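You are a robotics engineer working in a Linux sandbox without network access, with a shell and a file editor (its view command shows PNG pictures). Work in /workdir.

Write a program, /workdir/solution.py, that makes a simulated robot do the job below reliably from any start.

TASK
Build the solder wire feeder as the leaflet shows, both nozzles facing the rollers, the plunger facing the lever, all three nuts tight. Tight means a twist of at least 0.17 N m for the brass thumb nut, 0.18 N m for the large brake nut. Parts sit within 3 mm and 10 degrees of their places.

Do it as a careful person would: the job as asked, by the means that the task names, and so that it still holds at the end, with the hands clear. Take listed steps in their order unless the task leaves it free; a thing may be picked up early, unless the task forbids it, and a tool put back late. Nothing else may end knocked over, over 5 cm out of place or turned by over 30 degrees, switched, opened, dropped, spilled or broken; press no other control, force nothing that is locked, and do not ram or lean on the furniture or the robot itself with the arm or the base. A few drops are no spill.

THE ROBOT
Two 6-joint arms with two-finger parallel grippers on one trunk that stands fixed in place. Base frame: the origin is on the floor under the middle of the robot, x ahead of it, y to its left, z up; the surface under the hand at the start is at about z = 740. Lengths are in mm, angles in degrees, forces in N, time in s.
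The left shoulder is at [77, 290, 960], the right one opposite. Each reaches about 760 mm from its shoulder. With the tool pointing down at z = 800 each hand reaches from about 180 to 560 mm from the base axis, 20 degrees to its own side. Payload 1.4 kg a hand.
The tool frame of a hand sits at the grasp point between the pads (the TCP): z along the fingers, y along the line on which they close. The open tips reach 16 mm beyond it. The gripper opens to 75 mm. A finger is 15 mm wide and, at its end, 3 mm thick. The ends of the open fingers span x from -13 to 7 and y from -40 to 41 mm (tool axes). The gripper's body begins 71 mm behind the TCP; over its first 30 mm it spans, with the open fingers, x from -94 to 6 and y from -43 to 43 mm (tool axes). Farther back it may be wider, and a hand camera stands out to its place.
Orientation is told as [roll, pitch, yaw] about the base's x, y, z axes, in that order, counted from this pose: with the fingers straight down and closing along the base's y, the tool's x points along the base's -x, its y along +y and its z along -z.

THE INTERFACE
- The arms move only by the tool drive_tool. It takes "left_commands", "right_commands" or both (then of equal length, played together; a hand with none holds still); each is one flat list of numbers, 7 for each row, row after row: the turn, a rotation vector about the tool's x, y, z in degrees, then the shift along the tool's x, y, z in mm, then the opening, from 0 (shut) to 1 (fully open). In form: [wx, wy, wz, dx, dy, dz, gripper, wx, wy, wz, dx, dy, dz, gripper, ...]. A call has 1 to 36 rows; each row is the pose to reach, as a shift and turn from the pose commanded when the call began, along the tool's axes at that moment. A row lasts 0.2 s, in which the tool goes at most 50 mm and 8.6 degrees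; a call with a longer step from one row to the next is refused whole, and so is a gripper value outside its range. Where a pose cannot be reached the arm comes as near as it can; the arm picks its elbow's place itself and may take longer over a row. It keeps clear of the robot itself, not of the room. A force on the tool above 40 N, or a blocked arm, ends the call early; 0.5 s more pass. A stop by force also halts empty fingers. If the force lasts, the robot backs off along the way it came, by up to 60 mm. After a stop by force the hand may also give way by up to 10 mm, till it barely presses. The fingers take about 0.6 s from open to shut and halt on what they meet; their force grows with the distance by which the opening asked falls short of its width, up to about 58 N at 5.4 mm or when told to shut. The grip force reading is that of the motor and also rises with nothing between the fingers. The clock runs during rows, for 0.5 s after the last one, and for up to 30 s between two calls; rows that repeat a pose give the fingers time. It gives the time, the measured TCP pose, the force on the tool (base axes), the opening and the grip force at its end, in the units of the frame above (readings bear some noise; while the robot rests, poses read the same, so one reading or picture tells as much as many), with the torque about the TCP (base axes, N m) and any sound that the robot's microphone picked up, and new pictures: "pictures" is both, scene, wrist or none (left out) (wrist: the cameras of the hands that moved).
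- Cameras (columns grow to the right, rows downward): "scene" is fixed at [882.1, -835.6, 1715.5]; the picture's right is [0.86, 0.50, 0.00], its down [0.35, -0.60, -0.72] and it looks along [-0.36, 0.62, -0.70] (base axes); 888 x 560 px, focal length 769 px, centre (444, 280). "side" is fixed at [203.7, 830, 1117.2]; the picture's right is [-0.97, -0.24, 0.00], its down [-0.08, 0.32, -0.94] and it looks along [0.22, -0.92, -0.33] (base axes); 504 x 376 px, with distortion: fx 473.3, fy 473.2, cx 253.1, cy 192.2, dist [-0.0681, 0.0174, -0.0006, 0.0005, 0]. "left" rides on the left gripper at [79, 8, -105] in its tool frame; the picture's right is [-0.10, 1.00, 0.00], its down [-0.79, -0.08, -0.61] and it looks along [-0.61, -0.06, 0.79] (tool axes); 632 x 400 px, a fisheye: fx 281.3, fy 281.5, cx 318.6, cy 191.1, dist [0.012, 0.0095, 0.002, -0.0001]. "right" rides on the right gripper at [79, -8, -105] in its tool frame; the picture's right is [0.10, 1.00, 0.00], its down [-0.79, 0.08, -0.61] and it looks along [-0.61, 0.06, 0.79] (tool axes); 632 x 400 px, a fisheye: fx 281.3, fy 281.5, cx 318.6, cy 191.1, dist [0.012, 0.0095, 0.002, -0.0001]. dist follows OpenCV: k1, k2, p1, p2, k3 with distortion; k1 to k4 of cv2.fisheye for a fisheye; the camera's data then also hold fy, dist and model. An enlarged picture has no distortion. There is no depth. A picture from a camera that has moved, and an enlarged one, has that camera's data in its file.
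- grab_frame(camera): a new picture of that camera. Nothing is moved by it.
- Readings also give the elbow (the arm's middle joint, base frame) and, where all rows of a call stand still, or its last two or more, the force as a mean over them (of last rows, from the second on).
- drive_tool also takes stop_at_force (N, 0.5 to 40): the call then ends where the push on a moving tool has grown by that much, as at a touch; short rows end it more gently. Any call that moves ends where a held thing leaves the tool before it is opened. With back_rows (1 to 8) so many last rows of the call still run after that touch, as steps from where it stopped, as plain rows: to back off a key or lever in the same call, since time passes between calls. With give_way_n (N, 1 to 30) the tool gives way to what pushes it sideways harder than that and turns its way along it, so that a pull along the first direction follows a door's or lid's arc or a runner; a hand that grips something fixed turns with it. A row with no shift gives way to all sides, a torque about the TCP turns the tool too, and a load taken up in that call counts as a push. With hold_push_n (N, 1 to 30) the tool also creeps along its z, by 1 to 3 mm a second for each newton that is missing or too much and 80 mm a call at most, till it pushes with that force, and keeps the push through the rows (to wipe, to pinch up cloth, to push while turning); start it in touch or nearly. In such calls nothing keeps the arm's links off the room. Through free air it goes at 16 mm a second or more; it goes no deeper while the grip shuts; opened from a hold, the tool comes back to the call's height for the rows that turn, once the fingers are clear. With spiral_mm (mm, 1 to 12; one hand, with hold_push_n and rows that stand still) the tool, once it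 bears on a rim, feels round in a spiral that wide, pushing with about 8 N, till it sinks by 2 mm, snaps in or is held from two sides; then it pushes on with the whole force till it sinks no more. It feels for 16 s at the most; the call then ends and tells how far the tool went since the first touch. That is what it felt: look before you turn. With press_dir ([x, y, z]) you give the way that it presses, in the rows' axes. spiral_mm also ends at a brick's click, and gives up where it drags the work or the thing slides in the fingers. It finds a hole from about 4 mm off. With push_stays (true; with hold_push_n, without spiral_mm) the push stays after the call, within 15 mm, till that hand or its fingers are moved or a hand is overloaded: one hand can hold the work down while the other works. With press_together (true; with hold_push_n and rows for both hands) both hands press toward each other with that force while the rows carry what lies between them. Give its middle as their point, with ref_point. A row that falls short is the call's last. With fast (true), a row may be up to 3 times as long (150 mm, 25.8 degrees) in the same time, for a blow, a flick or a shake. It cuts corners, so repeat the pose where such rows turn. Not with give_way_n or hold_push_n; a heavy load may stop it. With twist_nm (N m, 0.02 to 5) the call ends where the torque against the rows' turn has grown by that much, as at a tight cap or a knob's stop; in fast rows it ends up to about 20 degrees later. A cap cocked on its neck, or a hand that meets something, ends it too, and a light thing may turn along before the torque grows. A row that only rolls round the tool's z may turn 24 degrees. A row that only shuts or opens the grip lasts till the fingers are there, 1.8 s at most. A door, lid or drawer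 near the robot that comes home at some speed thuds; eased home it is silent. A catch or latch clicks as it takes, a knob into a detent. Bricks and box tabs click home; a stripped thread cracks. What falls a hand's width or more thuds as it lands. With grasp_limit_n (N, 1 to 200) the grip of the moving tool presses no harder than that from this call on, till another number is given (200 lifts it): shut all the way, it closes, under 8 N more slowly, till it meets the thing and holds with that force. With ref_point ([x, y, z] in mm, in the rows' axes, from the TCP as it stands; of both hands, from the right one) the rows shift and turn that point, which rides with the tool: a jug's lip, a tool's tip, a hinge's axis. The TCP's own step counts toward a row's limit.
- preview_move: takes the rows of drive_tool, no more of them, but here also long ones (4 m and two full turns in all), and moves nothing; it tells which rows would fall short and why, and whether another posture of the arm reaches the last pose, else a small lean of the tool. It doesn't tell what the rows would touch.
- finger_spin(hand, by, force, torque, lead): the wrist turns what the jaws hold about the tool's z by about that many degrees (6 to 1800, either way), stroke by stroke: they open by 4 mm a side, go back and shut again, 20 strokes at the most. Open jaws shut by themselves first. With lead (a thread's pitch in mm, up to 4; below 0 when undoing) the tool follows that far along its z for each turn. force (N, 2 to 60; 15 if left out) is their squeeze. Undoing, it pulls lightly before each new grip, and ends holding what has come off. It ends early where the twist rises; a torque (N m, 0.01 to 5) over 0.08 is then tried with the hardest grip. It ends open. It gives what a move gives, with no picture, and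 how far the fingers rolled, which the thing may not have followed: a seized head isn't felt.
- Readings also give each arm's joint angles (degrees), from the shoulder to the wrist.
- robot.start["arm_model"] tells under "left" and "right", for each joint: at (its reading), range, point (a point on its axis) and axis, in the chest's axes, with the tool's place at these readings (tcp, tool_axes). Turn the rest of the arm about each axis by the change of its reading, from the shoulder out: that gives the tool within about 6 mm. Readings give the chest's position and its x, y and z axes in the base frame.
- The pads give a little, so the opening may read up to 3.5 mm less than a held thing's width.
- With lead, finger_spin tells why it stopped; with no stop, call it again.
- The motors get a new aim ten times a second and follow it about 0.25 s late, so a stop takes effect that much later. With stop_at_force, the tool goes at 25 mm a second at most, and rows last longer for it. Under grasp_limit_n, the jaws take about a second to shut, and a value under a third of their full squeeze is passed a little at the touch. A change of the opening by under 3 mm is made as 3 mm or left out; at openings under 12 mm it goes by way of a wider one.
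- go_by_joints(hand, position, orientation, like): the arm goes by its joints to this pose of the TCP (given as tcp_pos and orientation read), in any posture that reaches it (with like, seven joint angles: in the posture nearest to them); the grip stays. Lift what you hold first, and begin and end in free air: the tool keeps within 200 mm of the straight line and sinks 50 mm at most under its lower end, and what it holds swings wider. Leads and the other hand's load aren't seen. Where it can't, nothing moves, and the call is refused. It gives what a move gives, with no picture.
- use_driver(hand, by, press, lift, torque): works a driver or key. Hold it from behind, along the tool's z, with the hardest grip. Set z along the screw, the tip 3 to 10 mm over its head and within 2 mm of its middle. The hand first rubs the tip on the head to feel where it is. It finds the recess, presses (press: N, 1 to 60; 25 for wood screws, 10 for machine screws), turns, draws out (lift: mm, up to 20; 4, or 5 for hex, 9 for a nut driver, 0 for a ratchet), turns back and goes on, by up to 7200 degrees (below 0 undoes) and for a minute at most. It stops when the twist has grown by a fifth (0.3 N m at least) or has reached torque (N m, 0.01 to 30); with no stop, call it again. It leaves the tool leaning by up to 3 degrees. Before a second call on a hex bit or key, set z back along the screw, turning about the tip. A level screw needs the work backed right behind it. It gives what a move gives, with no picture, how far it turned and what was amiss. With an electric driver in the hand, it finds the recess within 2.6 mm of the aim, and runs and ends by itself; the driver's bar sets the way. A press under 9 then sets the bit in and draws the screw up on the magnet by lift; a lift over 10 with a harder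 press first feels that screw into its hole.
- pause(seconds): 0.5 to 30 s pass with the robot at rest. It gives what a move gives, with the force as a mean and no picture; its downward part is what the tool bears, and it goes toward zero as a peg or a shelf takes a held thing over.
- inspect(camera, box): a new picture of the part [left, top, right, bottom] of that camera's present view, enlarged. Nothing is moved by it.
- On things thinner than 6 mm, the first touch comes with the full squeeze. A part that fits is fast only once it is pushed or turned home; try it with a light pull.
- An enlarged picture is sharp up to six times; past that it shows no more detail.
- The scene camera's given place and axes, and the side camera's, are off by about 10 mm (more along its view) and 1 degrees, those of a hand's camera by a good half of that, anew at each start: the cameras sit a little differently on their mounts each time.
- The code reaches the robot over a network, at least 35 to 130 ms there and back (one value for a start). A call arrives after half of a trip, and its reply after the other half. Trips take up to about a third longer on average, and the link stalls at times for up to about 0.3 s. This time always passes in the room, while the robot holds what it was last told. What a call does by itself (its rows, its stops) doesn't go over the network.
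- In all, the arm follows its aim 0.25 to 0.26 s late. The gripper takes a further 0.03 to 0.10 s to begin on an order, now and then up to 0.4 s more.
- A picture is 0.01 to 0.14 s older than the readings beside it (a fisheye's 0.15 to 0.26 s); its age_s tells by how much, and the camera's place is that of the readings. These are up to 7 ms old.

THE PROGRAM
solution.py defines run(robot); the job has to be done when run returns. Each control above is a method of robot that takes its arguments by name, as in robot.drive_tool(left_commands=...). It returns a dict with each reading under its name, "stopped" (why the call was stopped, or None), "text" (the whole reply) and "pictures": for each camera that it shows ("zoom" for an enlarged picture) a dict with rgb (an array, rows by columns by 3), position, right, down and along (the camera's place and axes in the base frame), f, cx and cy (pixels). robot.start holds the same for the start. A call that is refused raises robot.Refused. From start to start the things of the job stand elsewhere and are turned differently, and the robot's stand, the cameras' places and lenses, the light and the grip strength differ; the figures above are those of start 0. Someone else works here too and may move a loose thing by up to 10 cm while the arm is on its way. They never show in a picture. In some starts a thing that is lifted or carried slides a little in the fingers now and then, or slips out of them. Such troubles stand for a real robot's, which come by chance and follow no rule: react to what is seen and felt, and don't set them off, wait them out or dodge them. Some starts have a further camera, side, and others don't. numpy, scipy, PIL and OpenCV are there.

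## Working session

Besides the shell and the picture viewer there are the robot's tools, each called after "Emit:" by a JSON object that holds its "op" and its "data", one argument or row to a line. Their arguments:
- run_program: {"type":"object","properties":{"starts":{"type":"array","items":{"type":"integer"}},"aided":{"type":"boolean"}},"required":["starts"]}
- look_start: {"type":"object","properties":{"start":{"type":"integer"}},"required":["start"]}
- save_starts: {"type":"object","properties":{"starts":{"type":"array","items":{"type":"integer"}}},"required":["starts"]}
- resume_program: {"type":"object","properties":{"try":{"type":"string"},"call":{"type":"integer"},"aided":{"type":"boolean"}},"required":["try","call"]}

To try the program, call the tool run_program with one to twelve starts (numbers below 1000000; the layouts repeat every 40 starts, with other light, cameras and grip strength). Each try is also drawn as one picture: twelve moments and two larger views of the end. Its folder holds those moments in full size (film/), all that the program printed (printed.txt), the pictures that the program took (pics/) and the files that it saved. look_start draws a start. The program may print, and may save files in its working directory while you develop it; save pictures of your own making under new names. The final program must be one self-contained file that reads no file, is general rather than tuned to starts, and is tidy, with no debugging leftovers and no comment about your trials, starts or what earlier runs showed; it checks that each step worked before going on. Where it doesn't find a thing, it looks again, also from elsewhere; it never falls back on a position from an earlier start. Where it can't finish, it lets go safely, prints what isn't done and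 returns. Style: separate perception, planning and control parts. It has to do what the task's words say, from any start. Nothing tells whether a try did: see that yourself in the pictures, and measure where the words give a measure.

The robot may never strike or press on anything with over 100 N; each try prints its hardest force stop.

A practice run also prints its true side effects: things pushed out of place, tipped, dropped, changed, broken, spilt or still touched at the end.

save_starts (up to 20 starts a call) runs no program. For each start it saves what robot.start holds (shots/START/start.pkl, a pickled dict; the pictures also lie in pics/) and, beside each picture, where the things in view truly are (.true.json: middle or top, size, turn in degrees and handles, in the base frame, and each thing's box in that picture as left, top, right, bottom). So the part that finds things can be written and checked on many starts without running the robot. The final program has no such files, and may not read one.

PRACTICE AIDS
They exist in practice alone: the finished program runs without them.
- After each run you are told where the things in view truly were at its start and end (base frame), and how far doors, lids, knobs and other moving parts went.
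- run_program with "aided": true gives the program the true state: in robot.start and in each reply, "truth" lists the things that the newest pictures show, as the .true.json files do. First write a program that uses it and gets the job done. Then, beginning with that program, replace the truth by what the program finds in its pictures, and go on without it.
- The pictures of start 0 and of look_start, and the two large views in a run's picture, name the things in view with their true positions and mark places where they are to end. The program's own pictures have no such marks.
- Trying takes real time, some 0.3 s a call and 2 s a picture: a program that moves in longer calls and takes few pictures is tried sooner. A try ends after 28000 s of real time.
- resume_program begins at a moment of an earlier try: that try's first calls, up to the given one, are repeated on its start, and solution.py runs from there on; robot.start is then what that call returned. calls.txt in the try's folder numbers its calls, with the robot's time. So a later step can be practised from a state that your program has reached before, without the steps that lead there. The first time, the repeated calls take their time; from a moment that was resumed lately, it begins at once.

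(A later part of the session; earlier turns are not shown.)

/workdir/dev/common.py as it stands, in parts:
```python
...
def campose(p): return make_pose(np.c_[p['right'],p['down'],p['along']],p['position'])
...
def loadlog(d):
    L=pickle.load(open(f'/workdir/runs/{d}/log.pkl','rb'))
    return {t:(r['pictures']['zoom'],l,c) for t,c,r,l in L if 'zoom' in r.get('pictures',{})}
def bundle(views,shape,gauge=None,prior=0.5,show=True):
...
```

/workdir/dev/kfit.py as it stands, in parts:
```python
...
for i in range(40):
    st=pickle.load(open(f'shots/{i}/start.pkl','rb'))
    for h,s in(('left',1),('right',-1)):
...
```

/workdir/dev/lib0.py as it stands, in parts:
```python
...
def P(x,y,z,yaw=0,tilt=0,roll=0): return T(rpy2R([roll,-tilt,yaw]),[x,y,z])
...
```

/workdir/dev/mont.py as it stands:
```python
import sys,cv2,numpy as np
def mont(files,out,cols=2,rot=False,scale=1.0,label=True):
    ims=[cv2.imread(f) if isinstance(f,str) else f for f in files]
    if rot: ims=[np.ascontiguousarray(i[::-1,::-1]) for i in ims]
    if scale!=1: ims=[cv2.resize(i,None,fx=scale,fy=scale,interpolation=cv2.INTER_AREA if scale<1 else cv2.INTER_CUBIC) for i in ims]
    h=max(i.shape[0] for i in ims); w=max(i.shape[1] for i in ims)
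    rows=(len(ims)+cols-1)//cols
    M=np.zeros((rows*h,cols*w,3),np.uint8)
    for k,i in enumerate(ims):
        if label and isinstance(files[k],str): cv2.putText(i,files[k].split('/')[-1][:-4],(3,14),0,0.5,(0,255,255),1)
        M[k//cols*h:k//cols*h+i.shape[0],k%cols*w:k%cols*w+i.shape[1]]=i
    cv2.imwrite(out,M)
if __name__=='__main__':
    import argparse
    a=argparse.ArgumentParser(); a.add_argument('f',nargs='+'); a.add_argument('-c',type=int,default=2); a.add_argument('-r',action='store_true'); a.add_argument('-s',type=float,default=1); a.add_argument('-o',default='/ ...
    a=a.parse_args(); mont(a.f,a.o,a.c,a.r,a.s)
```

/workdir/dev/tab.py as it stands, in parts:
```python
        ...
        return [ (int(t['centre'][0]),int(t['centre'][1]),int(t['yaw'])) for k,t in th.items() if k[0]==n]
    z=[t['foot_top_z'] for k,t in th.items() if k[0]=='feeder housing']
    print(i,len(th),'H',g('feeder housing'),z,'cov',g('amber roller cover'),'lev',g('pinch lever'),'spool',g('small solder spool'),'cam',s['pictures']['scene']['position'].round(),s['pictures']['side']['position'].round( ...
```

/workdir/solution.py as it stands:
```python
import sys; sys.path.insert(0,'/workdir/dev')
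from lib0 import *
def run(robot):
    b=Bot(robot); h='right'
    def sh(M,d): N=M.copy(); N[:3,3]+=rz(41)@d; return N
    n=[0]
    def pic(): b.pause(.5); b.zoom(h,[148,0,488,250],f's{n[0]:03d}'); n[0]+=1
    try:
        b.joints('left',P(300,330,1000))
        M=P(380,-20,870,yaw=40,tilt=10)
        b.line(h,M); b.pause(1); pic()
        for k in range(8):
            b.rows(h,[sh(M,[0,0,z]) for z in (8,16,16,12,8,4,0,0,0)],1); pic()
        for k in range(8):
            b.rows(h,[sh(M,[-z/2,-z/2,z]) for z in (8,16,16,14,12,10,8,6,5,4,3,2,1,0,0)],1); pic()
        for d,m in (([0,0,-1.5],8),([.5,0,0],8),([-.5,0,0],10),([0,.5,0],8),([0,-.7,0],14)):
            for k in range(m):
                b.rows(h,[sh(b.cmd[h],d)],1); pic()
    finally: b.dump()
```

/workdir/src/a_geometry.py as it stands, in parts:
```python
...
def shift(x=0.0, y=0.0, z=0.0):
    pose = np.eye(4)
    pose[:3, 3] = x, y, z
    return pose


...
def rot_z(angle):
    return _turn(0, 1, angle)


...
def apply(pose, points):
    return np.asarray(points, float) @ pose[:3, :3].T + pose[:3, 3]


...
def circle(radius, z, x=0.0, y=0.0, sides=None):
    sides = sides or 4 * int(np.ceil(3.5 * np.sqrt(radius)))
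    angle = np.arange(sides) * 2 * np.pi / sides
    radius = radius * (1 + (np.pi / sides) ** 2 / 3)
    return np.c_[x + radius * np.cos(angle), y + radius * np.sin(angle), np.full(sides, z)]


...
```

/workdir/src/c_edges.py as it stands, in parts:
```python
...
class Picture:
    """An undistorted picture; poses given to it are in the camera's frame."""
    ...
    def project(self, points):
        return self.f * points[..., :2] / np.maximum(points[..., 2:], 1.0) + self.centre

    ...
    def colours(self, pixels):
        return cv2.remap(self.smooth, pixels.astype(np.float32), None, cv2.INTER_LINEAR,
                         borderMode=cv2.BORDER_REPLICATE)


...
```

View /workdir/dev/m.png

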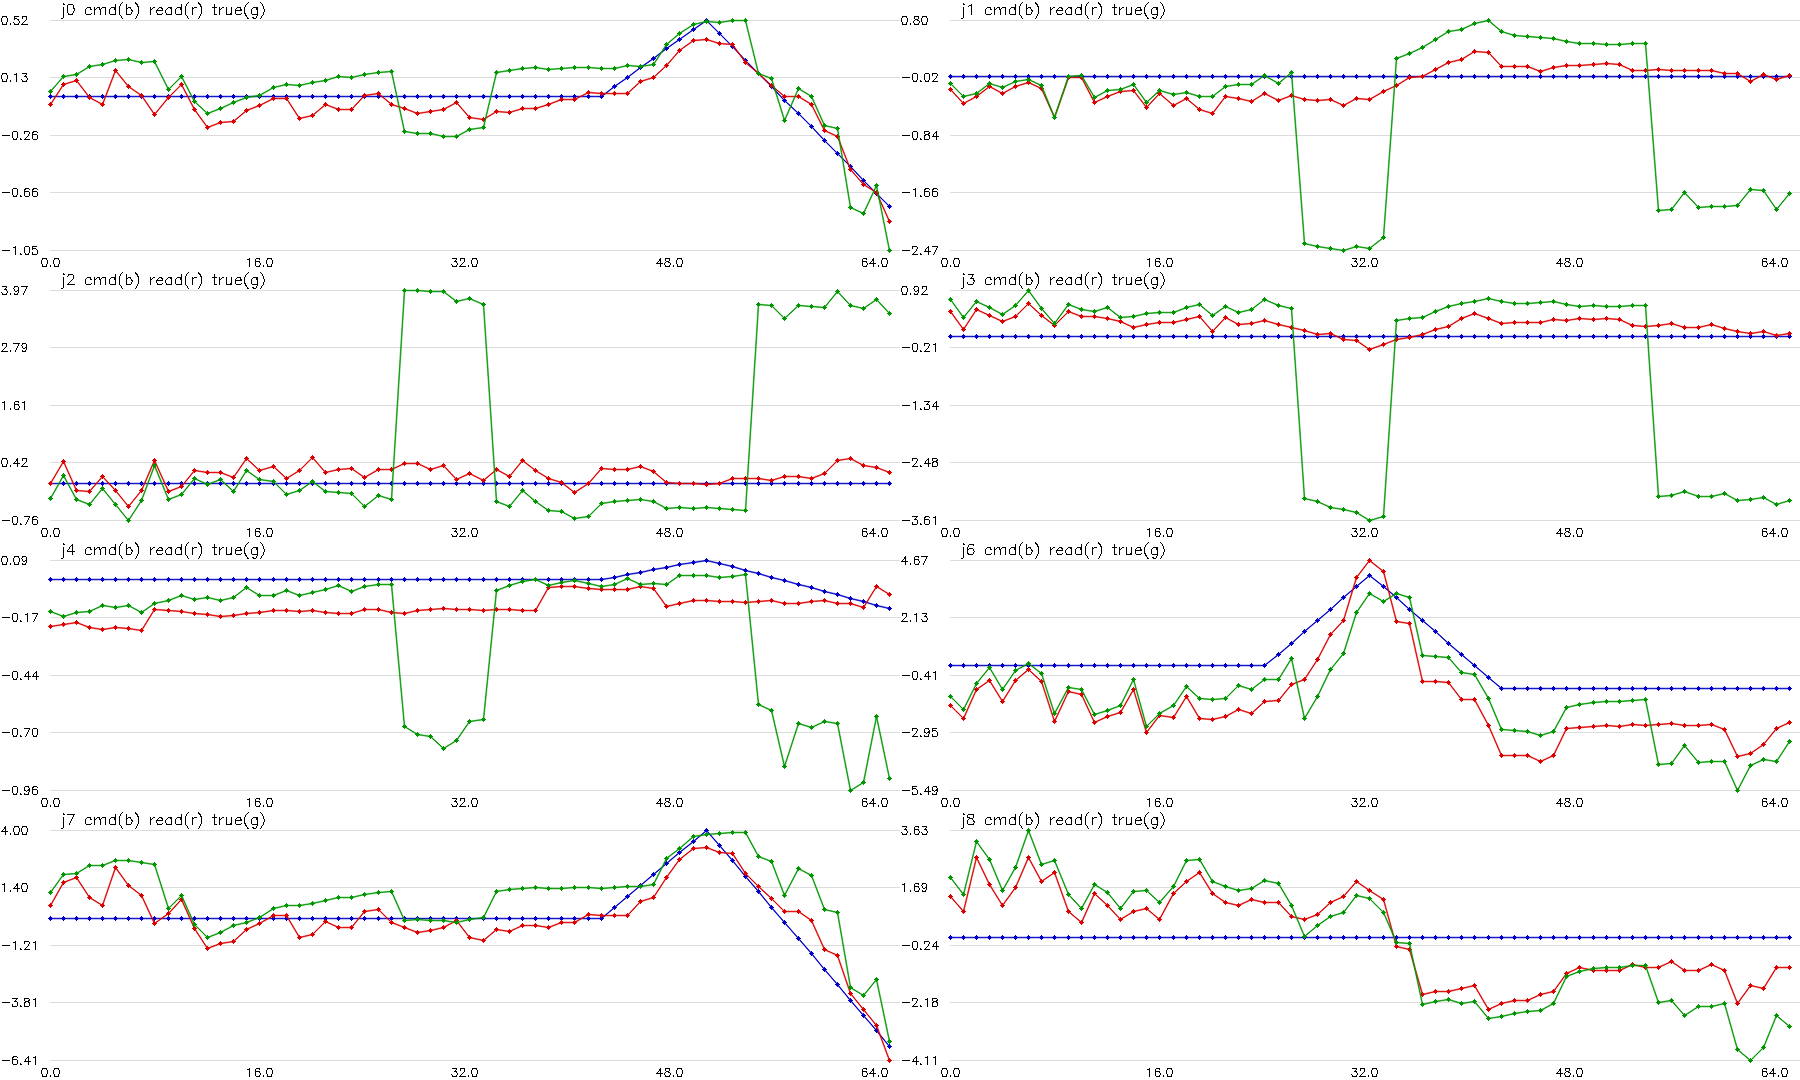

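```bash
cd /workdir
cat > dev/ortho.py <<'E'
from common import *
import json
def truth(i):
    th={}
    for f in sorted(glob.glob(f'/workdir/shots/{i%40}/pics/*.true.json')):
        for t in json.load(open(f))['things']: th[(t['name'],tuple(t['centre']))]=t
    return list(th.values())
if __name__=='__main__':
  ims=[]
  for i in range(40):
    p=pickle.load(open(f'shots/{i}/start.pkl','rb'))['pictures']['scene']; pic=Picture(p)
    X,Y=np.meshgrid(np.arange(900,100,-3.),np.arange(600,-600,-3.),indexing='ij')
    im=pic.colours(pic.project(apply(inv(campose(p)),np.dstack([X,Y,X*0+742])))).astype(np.uint8)[:,:,::-1].copy()
    for s in(1,-1): cv2.circle(im,(int((600-300*s)/3),int((900-60)/3)),int(525/3),(0,0,255))
    cv2.putText(im,str(i),(5,20),0,.7,(0,255,255),2); ims.append(im)
    T={t['name']:t for t in truth(i)}; t=T['feeder housing']; H=shift(*t['centre'])@rot_z(t['yaw'])
    d=lambda P:[int(np.hypot(P[0]-60,P[1]-300*s)) for s in (1,-1)]
    ds=[d(apply(H,P)) for P in([-24,-18,0],[106,18,0],[-88,20,0])]
    if max(min(x) for x in ds)>480 or min(d(T['amber roller cover']['centre']))>590: print(i,ds,'cover',d(T['amber roller cover']['centre']))
  mont([ims[i] for i in (0,1,2,3,6,7,8,11,12,16,17,20,21,22,23,24,26,28,30,38)],'dev/m.png',5)
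E
python3 dev/ortho.py
```

```text
1 [[369, 504], [275, 425], [443, 505]] cover [597, 631]
2 [[576, 514], [521, 602], [561, 440]] cover [713, 653]
3 [[513, 511], [389, 531], [548, 459]] cover [665, 617]
4 [[390, 551], [497, 497], [396, 624]] cover [523, 625]
7 [[515, 516], [565, 650], [451, 463]] cover [661, 742]
8 [[446, 430], [567, 517], [376, 453]] cover [672, 669]
11 [[399, 437], [527, 498], [333, 475]] cover [556, 691]
15 [[401, 422], [523, 497], [331, 452]] cover [609, 563]
16 [[532, 496], [409, 423], [600, 493]] cover [678, 668]
17 [[464, 522], [588, 516], [446, 586]] cover [649, 651]
18 [[427, 574], [292, 540], [484, 547]] cover [596, 652]
20 [[499, 492], [375, 429], [567, 483]] cover [668, 603]
21 [[488, 562], [373, 471], [559, 570]] cover [648, 730]
22 [[446, 554], [377, 431], [520, 587]] cover [704, 636]
23 [[593, 406], [546, 509], [572, 331]] cover [704, 610]
25 [[437, 462], [482, 336], [483, 528]] cover [616, 568]
26 [[449, 418], [520, 545], [380, 396]] cover [648, 626]
28 [[514, 433], [631, 404], [506, 503]] cover [626, 619]
32 [[539, 461], [481, 333], [612, 501]] cover [693, 594]
33 [[386, 475], [521, 484], [347, 535]] cover [567, 639]
35 [[577, 383], [584, 513], [529, 319]] cover [720, 578]
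38 [[569, 419], [632, 325], [604, 493]] cover [711, 623]
39 [[528, 379], [592, 512], [460, 347]] cover [646, 602]
```

View /workdir/dev/m.png

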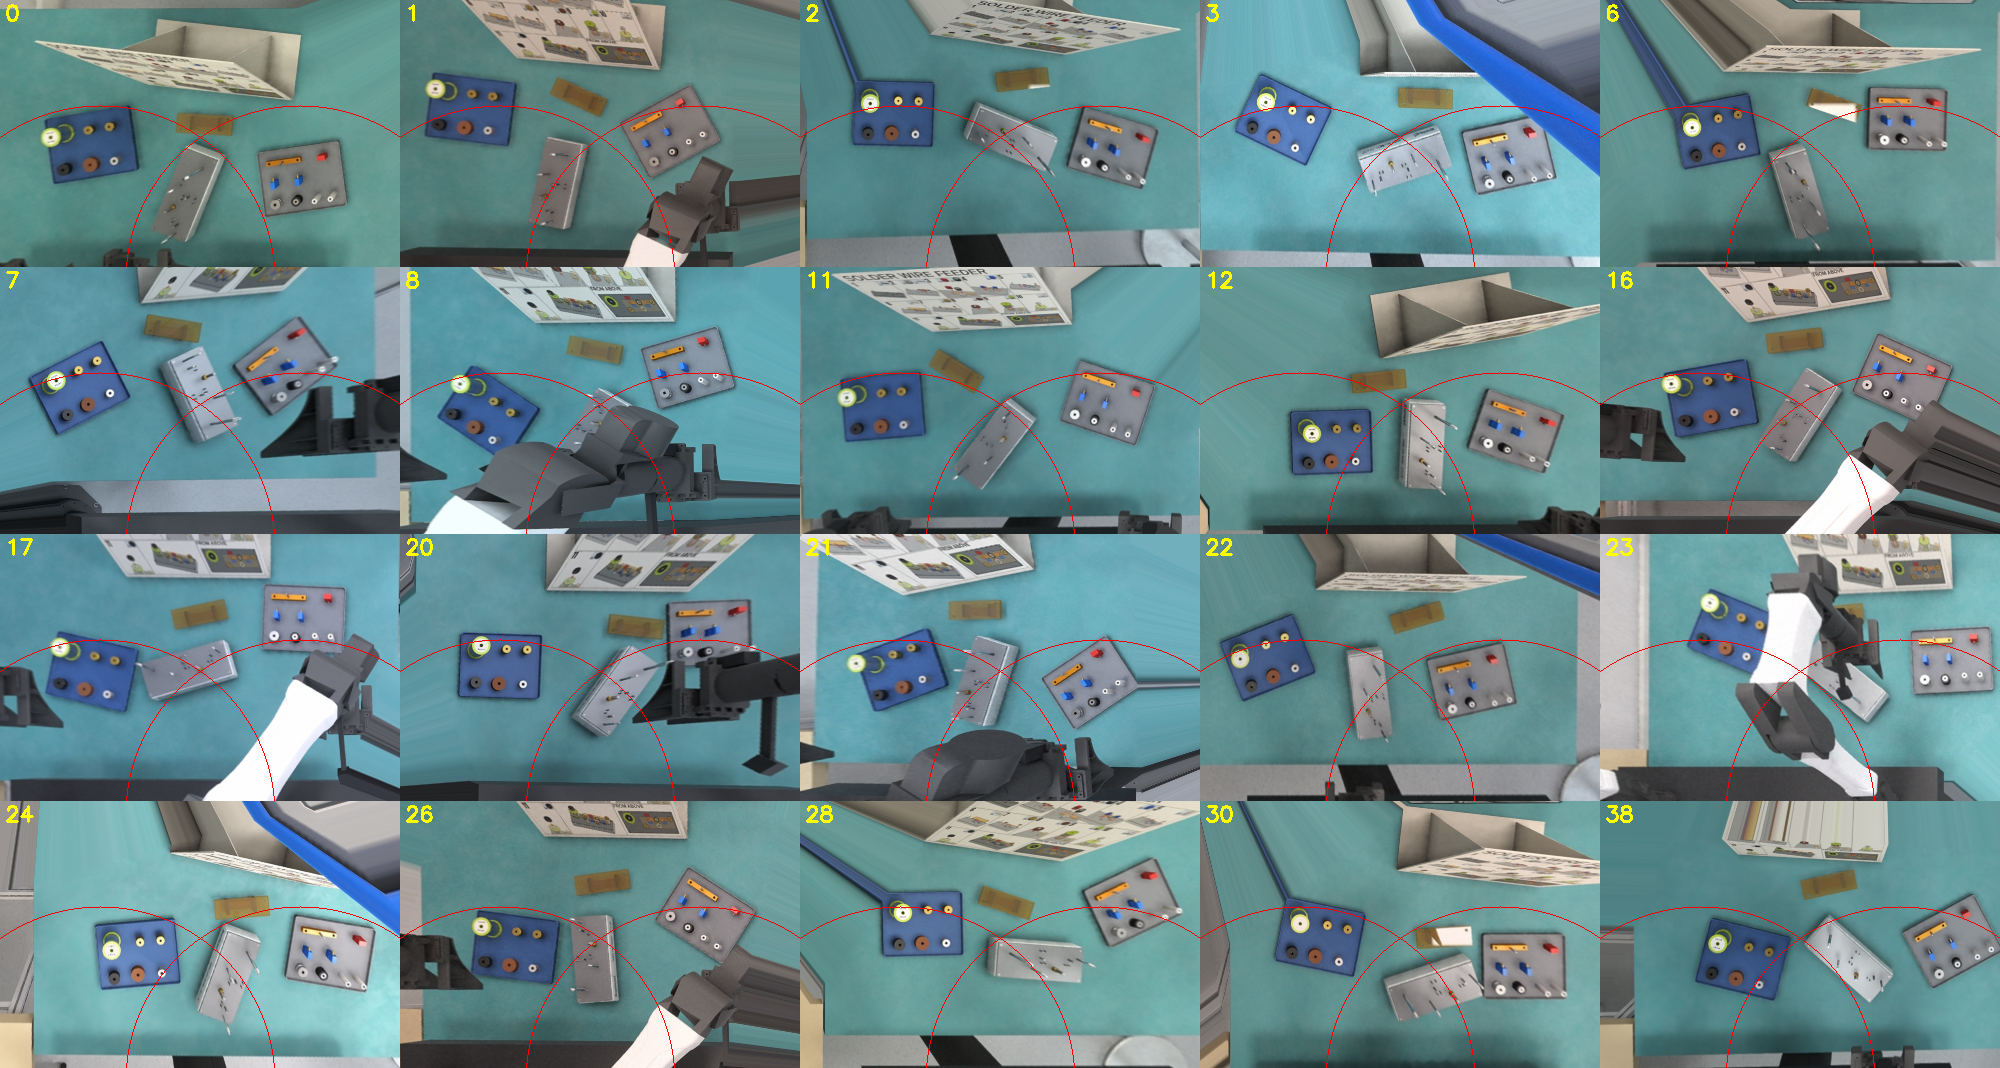

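```bash
cd /workdir && ls -la . src dev runs && cat src/a_geometry.py src/b_models.py
```

```text
.:
total 40
drwxr-xr-x  8 agent agent 4096 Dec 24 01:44 .
drwxr-xr-x 22 root  root  4096 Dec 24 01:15 ..
drwxr-xr-x  3 agent agent 4096 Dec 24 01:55 dev
drwxr-xr-x  2 agent agent 4096 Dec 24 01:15 pics
drwxr-xr-x 11 agent agent 4096 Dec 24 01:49 runs
drwxr-xr-x 42 agent agent 4096 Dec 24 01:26 shots
-rw-r--r--  1 agent agent  813 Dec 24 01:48 solution.py
drwxr-xr-x  2 agent agent 4096 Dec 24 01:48 src
drwxr-xr-x  3 agent agent 4096 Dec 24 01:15 start0

dev:
total 5304
drwxr-xr-x 3 agent agent    4096 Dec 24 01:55 .
drwxr-xr-x 8 agent agent    4096 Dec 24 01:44 ..
-rw-r--r-- 1 agent agent   14168 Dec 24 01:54 R.npy
drwxr-xr-x 2 agent agent    4096 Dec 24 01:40 __pycache__
-rw-r--r-- 1 agent agent     637 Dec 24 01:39 a1.py
-rw-r--r-- 1 agent agent    2629 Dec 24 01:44 a2.py
-rw-r--r-- 1 agent agent    1442 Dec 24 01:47 a3.py
-rw-r--r-- 1 agent agent     988 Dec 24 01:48 a4.py
-rw-r--r-- 1 agent agent    3135 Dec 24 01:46 common.py
-rw-r--r-- 1 agent agent    1000 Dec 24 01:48 hp.pkl
-rw-r--r-- 1 agent agent    1523 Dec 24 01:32 kfit.py
-rw-r--r-- 1 agent agent    4603 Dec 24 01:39 lib0.py
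-rw-r--r-- 1 agent agent 2862078 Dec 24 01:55 m.png
-rw-r--r-- 1 agent agent 2481719 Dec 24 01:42 m2.png
-rw-r--r-- 1 agent agent    1074 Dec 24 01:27 mont.py
-rw-r--r-- 1 agent agent    1221 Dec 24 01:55 ortho.py
-rw-r--r-- 1 agent agent    1244 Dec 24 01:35 plot.py
-rw-r--r-- 1 agent agent     716 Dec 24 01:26 tab.py
-rw-r--r-- 1 agent agent     617 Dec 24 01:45 v01.pkl

runs:
total 44
drwxr-xr-x 11 agent agent 4096 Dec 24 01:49 .
drwxr-xr-x  8 agent agent 4096 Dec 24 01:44 ..
drwxr-xr-x  3 agent agent 4096 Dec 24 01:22 002_start1
drwxr-xr-x  4 agent agent 4096 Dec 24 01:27 004_start0
drwxr-xr-x  4 agent agent 4096 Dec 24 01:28 005_start0
drwxr-xr-x  4 agent agent 4096 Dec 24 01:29 006_start0
drwxr-xr-x  4 agent agent 4096 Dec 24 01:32 007_start0
drwxr-xr-x  4 agent agent 4096 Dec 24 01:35 008_start0
drwxr-xr-x  4 agent agent 4096 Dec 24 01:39 009_start0
drwxr-xr-x  4 agent agent 4096 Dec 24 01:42 010_start0
drwxr-xr-x  4 agent agent 4096 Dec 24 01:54 011_start0

src:
total 28
drwxr-xr-x 2 agent agent 4096 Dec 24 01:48 .
drwxr-xr-x 8 agent agent 4096 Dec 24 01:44 ..
-rw-r--r-- 1 agent agent 6469 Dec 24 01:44 a_geometry.py
-rw-r--r-- 1 agent agent 1955 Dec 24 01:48 b_models.py
-rw-r--r-- 1 agent agent 6403 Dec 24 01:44 c_edges.py
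import itertools
from dataclasses import dataclass, field

import cv2
import numpy as np
from scipy.optimize import least_squares
from scipy.spatial import ConvexHull
from scipy.spatial.transform import Rotation

# =============================================================================
# Geometry: poses are 4x4 matrices, lengths in mm, angles in degrees
# =============================================================================

inv = np.linalg.inv
norm = np.linalg.norm


def shift(x=0.0, y=0.0, z=0.0):
    pose = np.eye(4)
    pose[:3, 3] = x, y, z
    return pose


def _turn(i, j, angle):
    pose = np.eye(4)
    c, s = np.cos(np.radians(angle)), np.sin(np.radians(angle))
    pose[i, i], pose[i, j], pose[j, i], pose[j, j] = c, -s, s, c
    return pose


def rot_x(angle):
    return _turn(1, 2, angle)


def rot_y(angle):
    return _turn(2, 0, angle)


def rot_z(angle):
    return _turn(0, 1, angle)


def make_pose(axes, origin):
    pose = shift(*origin)
    u, _, v = np.linalg.svd(np.asarray(axes, float)[:3, :3])
    pose[:3, :3] = u @ v
    return pose


def from_twist(twist):
    """Pose from a shift and a rotation vector."""
    pose = shift(*twist[:3])
    pose[:3, :3] = Rotation.from_rotvec(twist[3:], degrees=True).as_matrix()
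    return pose


def to_twist(pose):
    return np.r_[pose[:3, 3], Rotation.from_matrix(pose[:3, :3]).as_rotvec(degrees=True)]


def apply(pose, points):
    return np.asarray(points, float) @ pose[:3, :3].T + pose[:3, 3]


def yaw_of(pose):
    return np.degrees(np.arctan2(pose[1, 0] - pose[0, 1], pose[0, 0] + pose[1, 1]))


def tilt_of(pose):
    return np.degrees(np.arccos(np.clip(pose[2, 2], -1, 1)))


def wrap(angle, period=360.0):
    return (angle + period / 2) % period - period / 2


class Solid:
    """A convex body, with sample points along its edges."""

    def __init__(self, points, crease=35.0, weight=1.0):
        hull = ConvexHull(np.asarray(points, float))
        self.points = hull.points[hull.vertices]
        self.planes = hull.equations[np.unique(hull.equations.round(4), axis=0, return_index=True)[1]]
        self.centre = (self.points.min(0) + self.points.max(0)) / 2
        self.radius = norm(self.points - self.centre, axis=1).max()
        face, corner = np.nonzero(hull.neighbors > np.arange(len(hull.neighbors))[:, None])
        first, second = hull.equations[face, :3], hull.equations[hull.neighbors[face, corner], :3]
        bend = (first * second).sum(1)
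        start = hull.points[hull.simplices[face, (corner + 1) % 3]]
        span = hull.points[hull.simplices[face, (corner + 2) % 3]] - start
        length = norm(span, axis=1)
        count = np.where(bend < 0.99999, np.ceil(length / 0.8), 0).astype(int) * (weight > 0)
        edge = np.repeat(np.arange(len(count)), count)
        along = (np.arange(len(edge)) - (np.cumsum(count) - count)[edge] + 0.5) / count[edge]
        self.samples = np.c_[start[edge] + along[:, None] * span[edge], span[edge] / count[edge, None],
                             first[edge], second[edge], bend[edge] < np.cos(np.radians(crease)),
                             np.full(len(edge), weight)]

    def distance(self, points):
        """Lower bound of each point's distance, negative inside."""
        return (points @ self.planes[:, :3].T + self.planes[:, 3]).max(1)

    def hides(self, eye, points, margin):
        """Which points the body, grown by margin, hides from the eye."""
        rays = points - eye
        nearest = np.clip(rays @ (self.centre - eye) / (rays * rays).sum(1), 0, 1)
        hidden = norm(eye + nearest[:, None] * rays - self.centre, axis=1) < self.radius + abs(margin)
        height = self.planes[:, :3] @ eye + self.planes[:, 3] - margin
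        rate = rays[hidden] @ self.planes[:, :3].T + 1e-12
        crossing = -height / rate
        enter = np.where(rate < 0, crossing, 0).max(1)
        hidden[hidden] = enter < np.where(rate > 0, np.minimum(crossing, 1), 1).min(1)
        return hidden


class Mark:
    """A closed line on a surface, such as the rim of a hole."""

    def __init__(self, corners, normal=(0, 0, 1), weight=1.0):
        rows = []
        for a, b in zip(np.array(corners, float), np.roll(corners, -1, axis=0)):
            count = int(np.ceil(norm(b - a) / 0.8))
            rows += [np.r_[a + (b - a) * (k + 0.5) / count, (b - a) / count, normal, normal, 1, weight]
                     for k in range(count)]
        self.samples = np.array(rows)


def circle(radius, z, x=0.0, y=0.0, sides=None):
    sides = sides or 4 * int(np.ceil(3.5 * np.sqrt(radius)))
    angle = np.arange(sides) * 2 * np.pi / sides
    radius = radius * (1 + (np.pi / sides) ** 2 / 3)
    return np.c_[x + radius * np.cos(angle), y + radius * np.sin(angle), np.full(sides, z)]


def turned(profile, x=0.0, y=0.0):
    """Points of a body of revolution from (radius, z) pairs."""
    sides = len(circle(max(r for r, _ in profile), 0))
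    return np.vstack([circle(r, z, x, y, sides) for r, z in profile])


def block(xs, ys, zs, rounding=0.0):
    """Points of a box, its edges rounded."""
    corners = np.array(list(itertools.product(*[(a + rounding, b - rounding) for a, b in (xs, ys, zs)])))
    if not rounding:
        return corners
    ball = np.vstack([circle(np.cos(a), np.sin(a), sides=16) for a in np.radians(np.arange(-90, 91, 22.5))])
    return (corners[:, None] + rounding * ball.round(6)).reshape(-1, 3)


class Shape:
    """A rigid thing made of solids and marks."""

    def __init__(self, *pieces):
        self.solids = [p for p in pieces if isinstance(p, Solid)]
        self.samples = np.vstack([p.samples for p in pieces])
        self.piece = np.repeat(np.arange(len(pieces)), [len(p.samples) for p in pieces])
        self.points = np.vstack([s.points for s in self.solids])

    def hides(self, eye, points, margin):
        return np.any([s.hides(eye, points, margin) for s in self.solids], axis=0)

    def distance(self, points):
        return np.min([s.distance(points) for s in self.solids], axis=0)

    def facing(self, eye):
        """Indices of the samples on outlines and on creases turned toward the eye."""
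        sight = eye - self.samples[:, :3]
        sight /= norm(sight, axis=1)[:, None]
        first, second = (sight * self.samples[:, 6:9]).sum(1), (sight * self.samples[:, 9:12]).sum(1)
        crease = (self.samples[:, 12] > 0) & (np.minimum(first, second) > 0.12)
        return np.flatnonzero((first * second < 0) | crease)
# =============================================================================
# Models: the feeder as the leaflet shows it, and the gripper
# =============================================================================

def pin(x, y, radius, height, tip, taper):
    return Solid(turned([(radius, 0), (radius, height - taper), (tip, height)], x, y))


def square(half, z, x=0.0, y=0.0):
    return np.array([(x + a * half, y + b * half, z) for a, b in ((1, 1), (-1, 1), (-1, -1), (1, -1))])


# The housing's frame lies in the middle of its deck, x pointing away from the spool stud.
HOUSING = Shape(
    Solid(block((-125, 125), (-52, 52), (-32, -4), 4.0), weight=0.3),
    Solid(block((-123, 123), (-50, 50), (-4, 0), 1.0), weight=0.6),
    pin(-88, 20, 3.92, 60.2, 2.85, 1.5),
    pin(-24, -18, 2.92, 40, 2, 1.5),
    pin(106, 18, 2.92, 40, 2, 1.5),
    pin(-1, 14.5, 2.6, 12, 1.4, 2),
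    pin(81, 14.5, 3, 14, 1.8, 2),
    *[pin(x, y, 2, 9, 0.8, 2) for x, y in ((1, 0), (11, 0), (69, 0), (79, 0), (-4, 35), (8, 35))],
    Solid(turned([(7, 0), (7, 7.4), (6.4, 8)], 40, -14.5), crease=50),
    Solid(np.vstack([square(h, z, 40, -14.5) for h, z in ((3.5, 8), (3.5, 23), (2, 25))]), crease=20),
    *[Mark(circle(2.95, 0.2, x, y)) for x in (-116, 116) for y in (-43, 43)],
)


def finger(side):
    """One finger in the tool's frame, with its pad at y = 0."""
    def slab(*levels):
        return Solid([(x, side * y, z) for z, back, thick in levels for x in (6.5, back) for y in (0, thick)])
    return Shape(slab((12, -4, 2.7), (-11, -25, 6)), slab((-11, -25, 6), (-34, -50, 16), (-52, -72, 26)),
                 slab((-45, -70, 22), (-52, -94, 28), (-95, -94, 28)))


FINGERS = {side: finger(side) for side in (1, -1)}
PALM = Shape(Solid(block((-94, 6), (-45, 45), (-200, -66))))


def gripper_blockers(tool, opening, margin):
    return [(FINGERS[side], tool @ shift(0, side * opening / 2), margin) for side in FINGERS] + [(PALM, tool, margin)]
```

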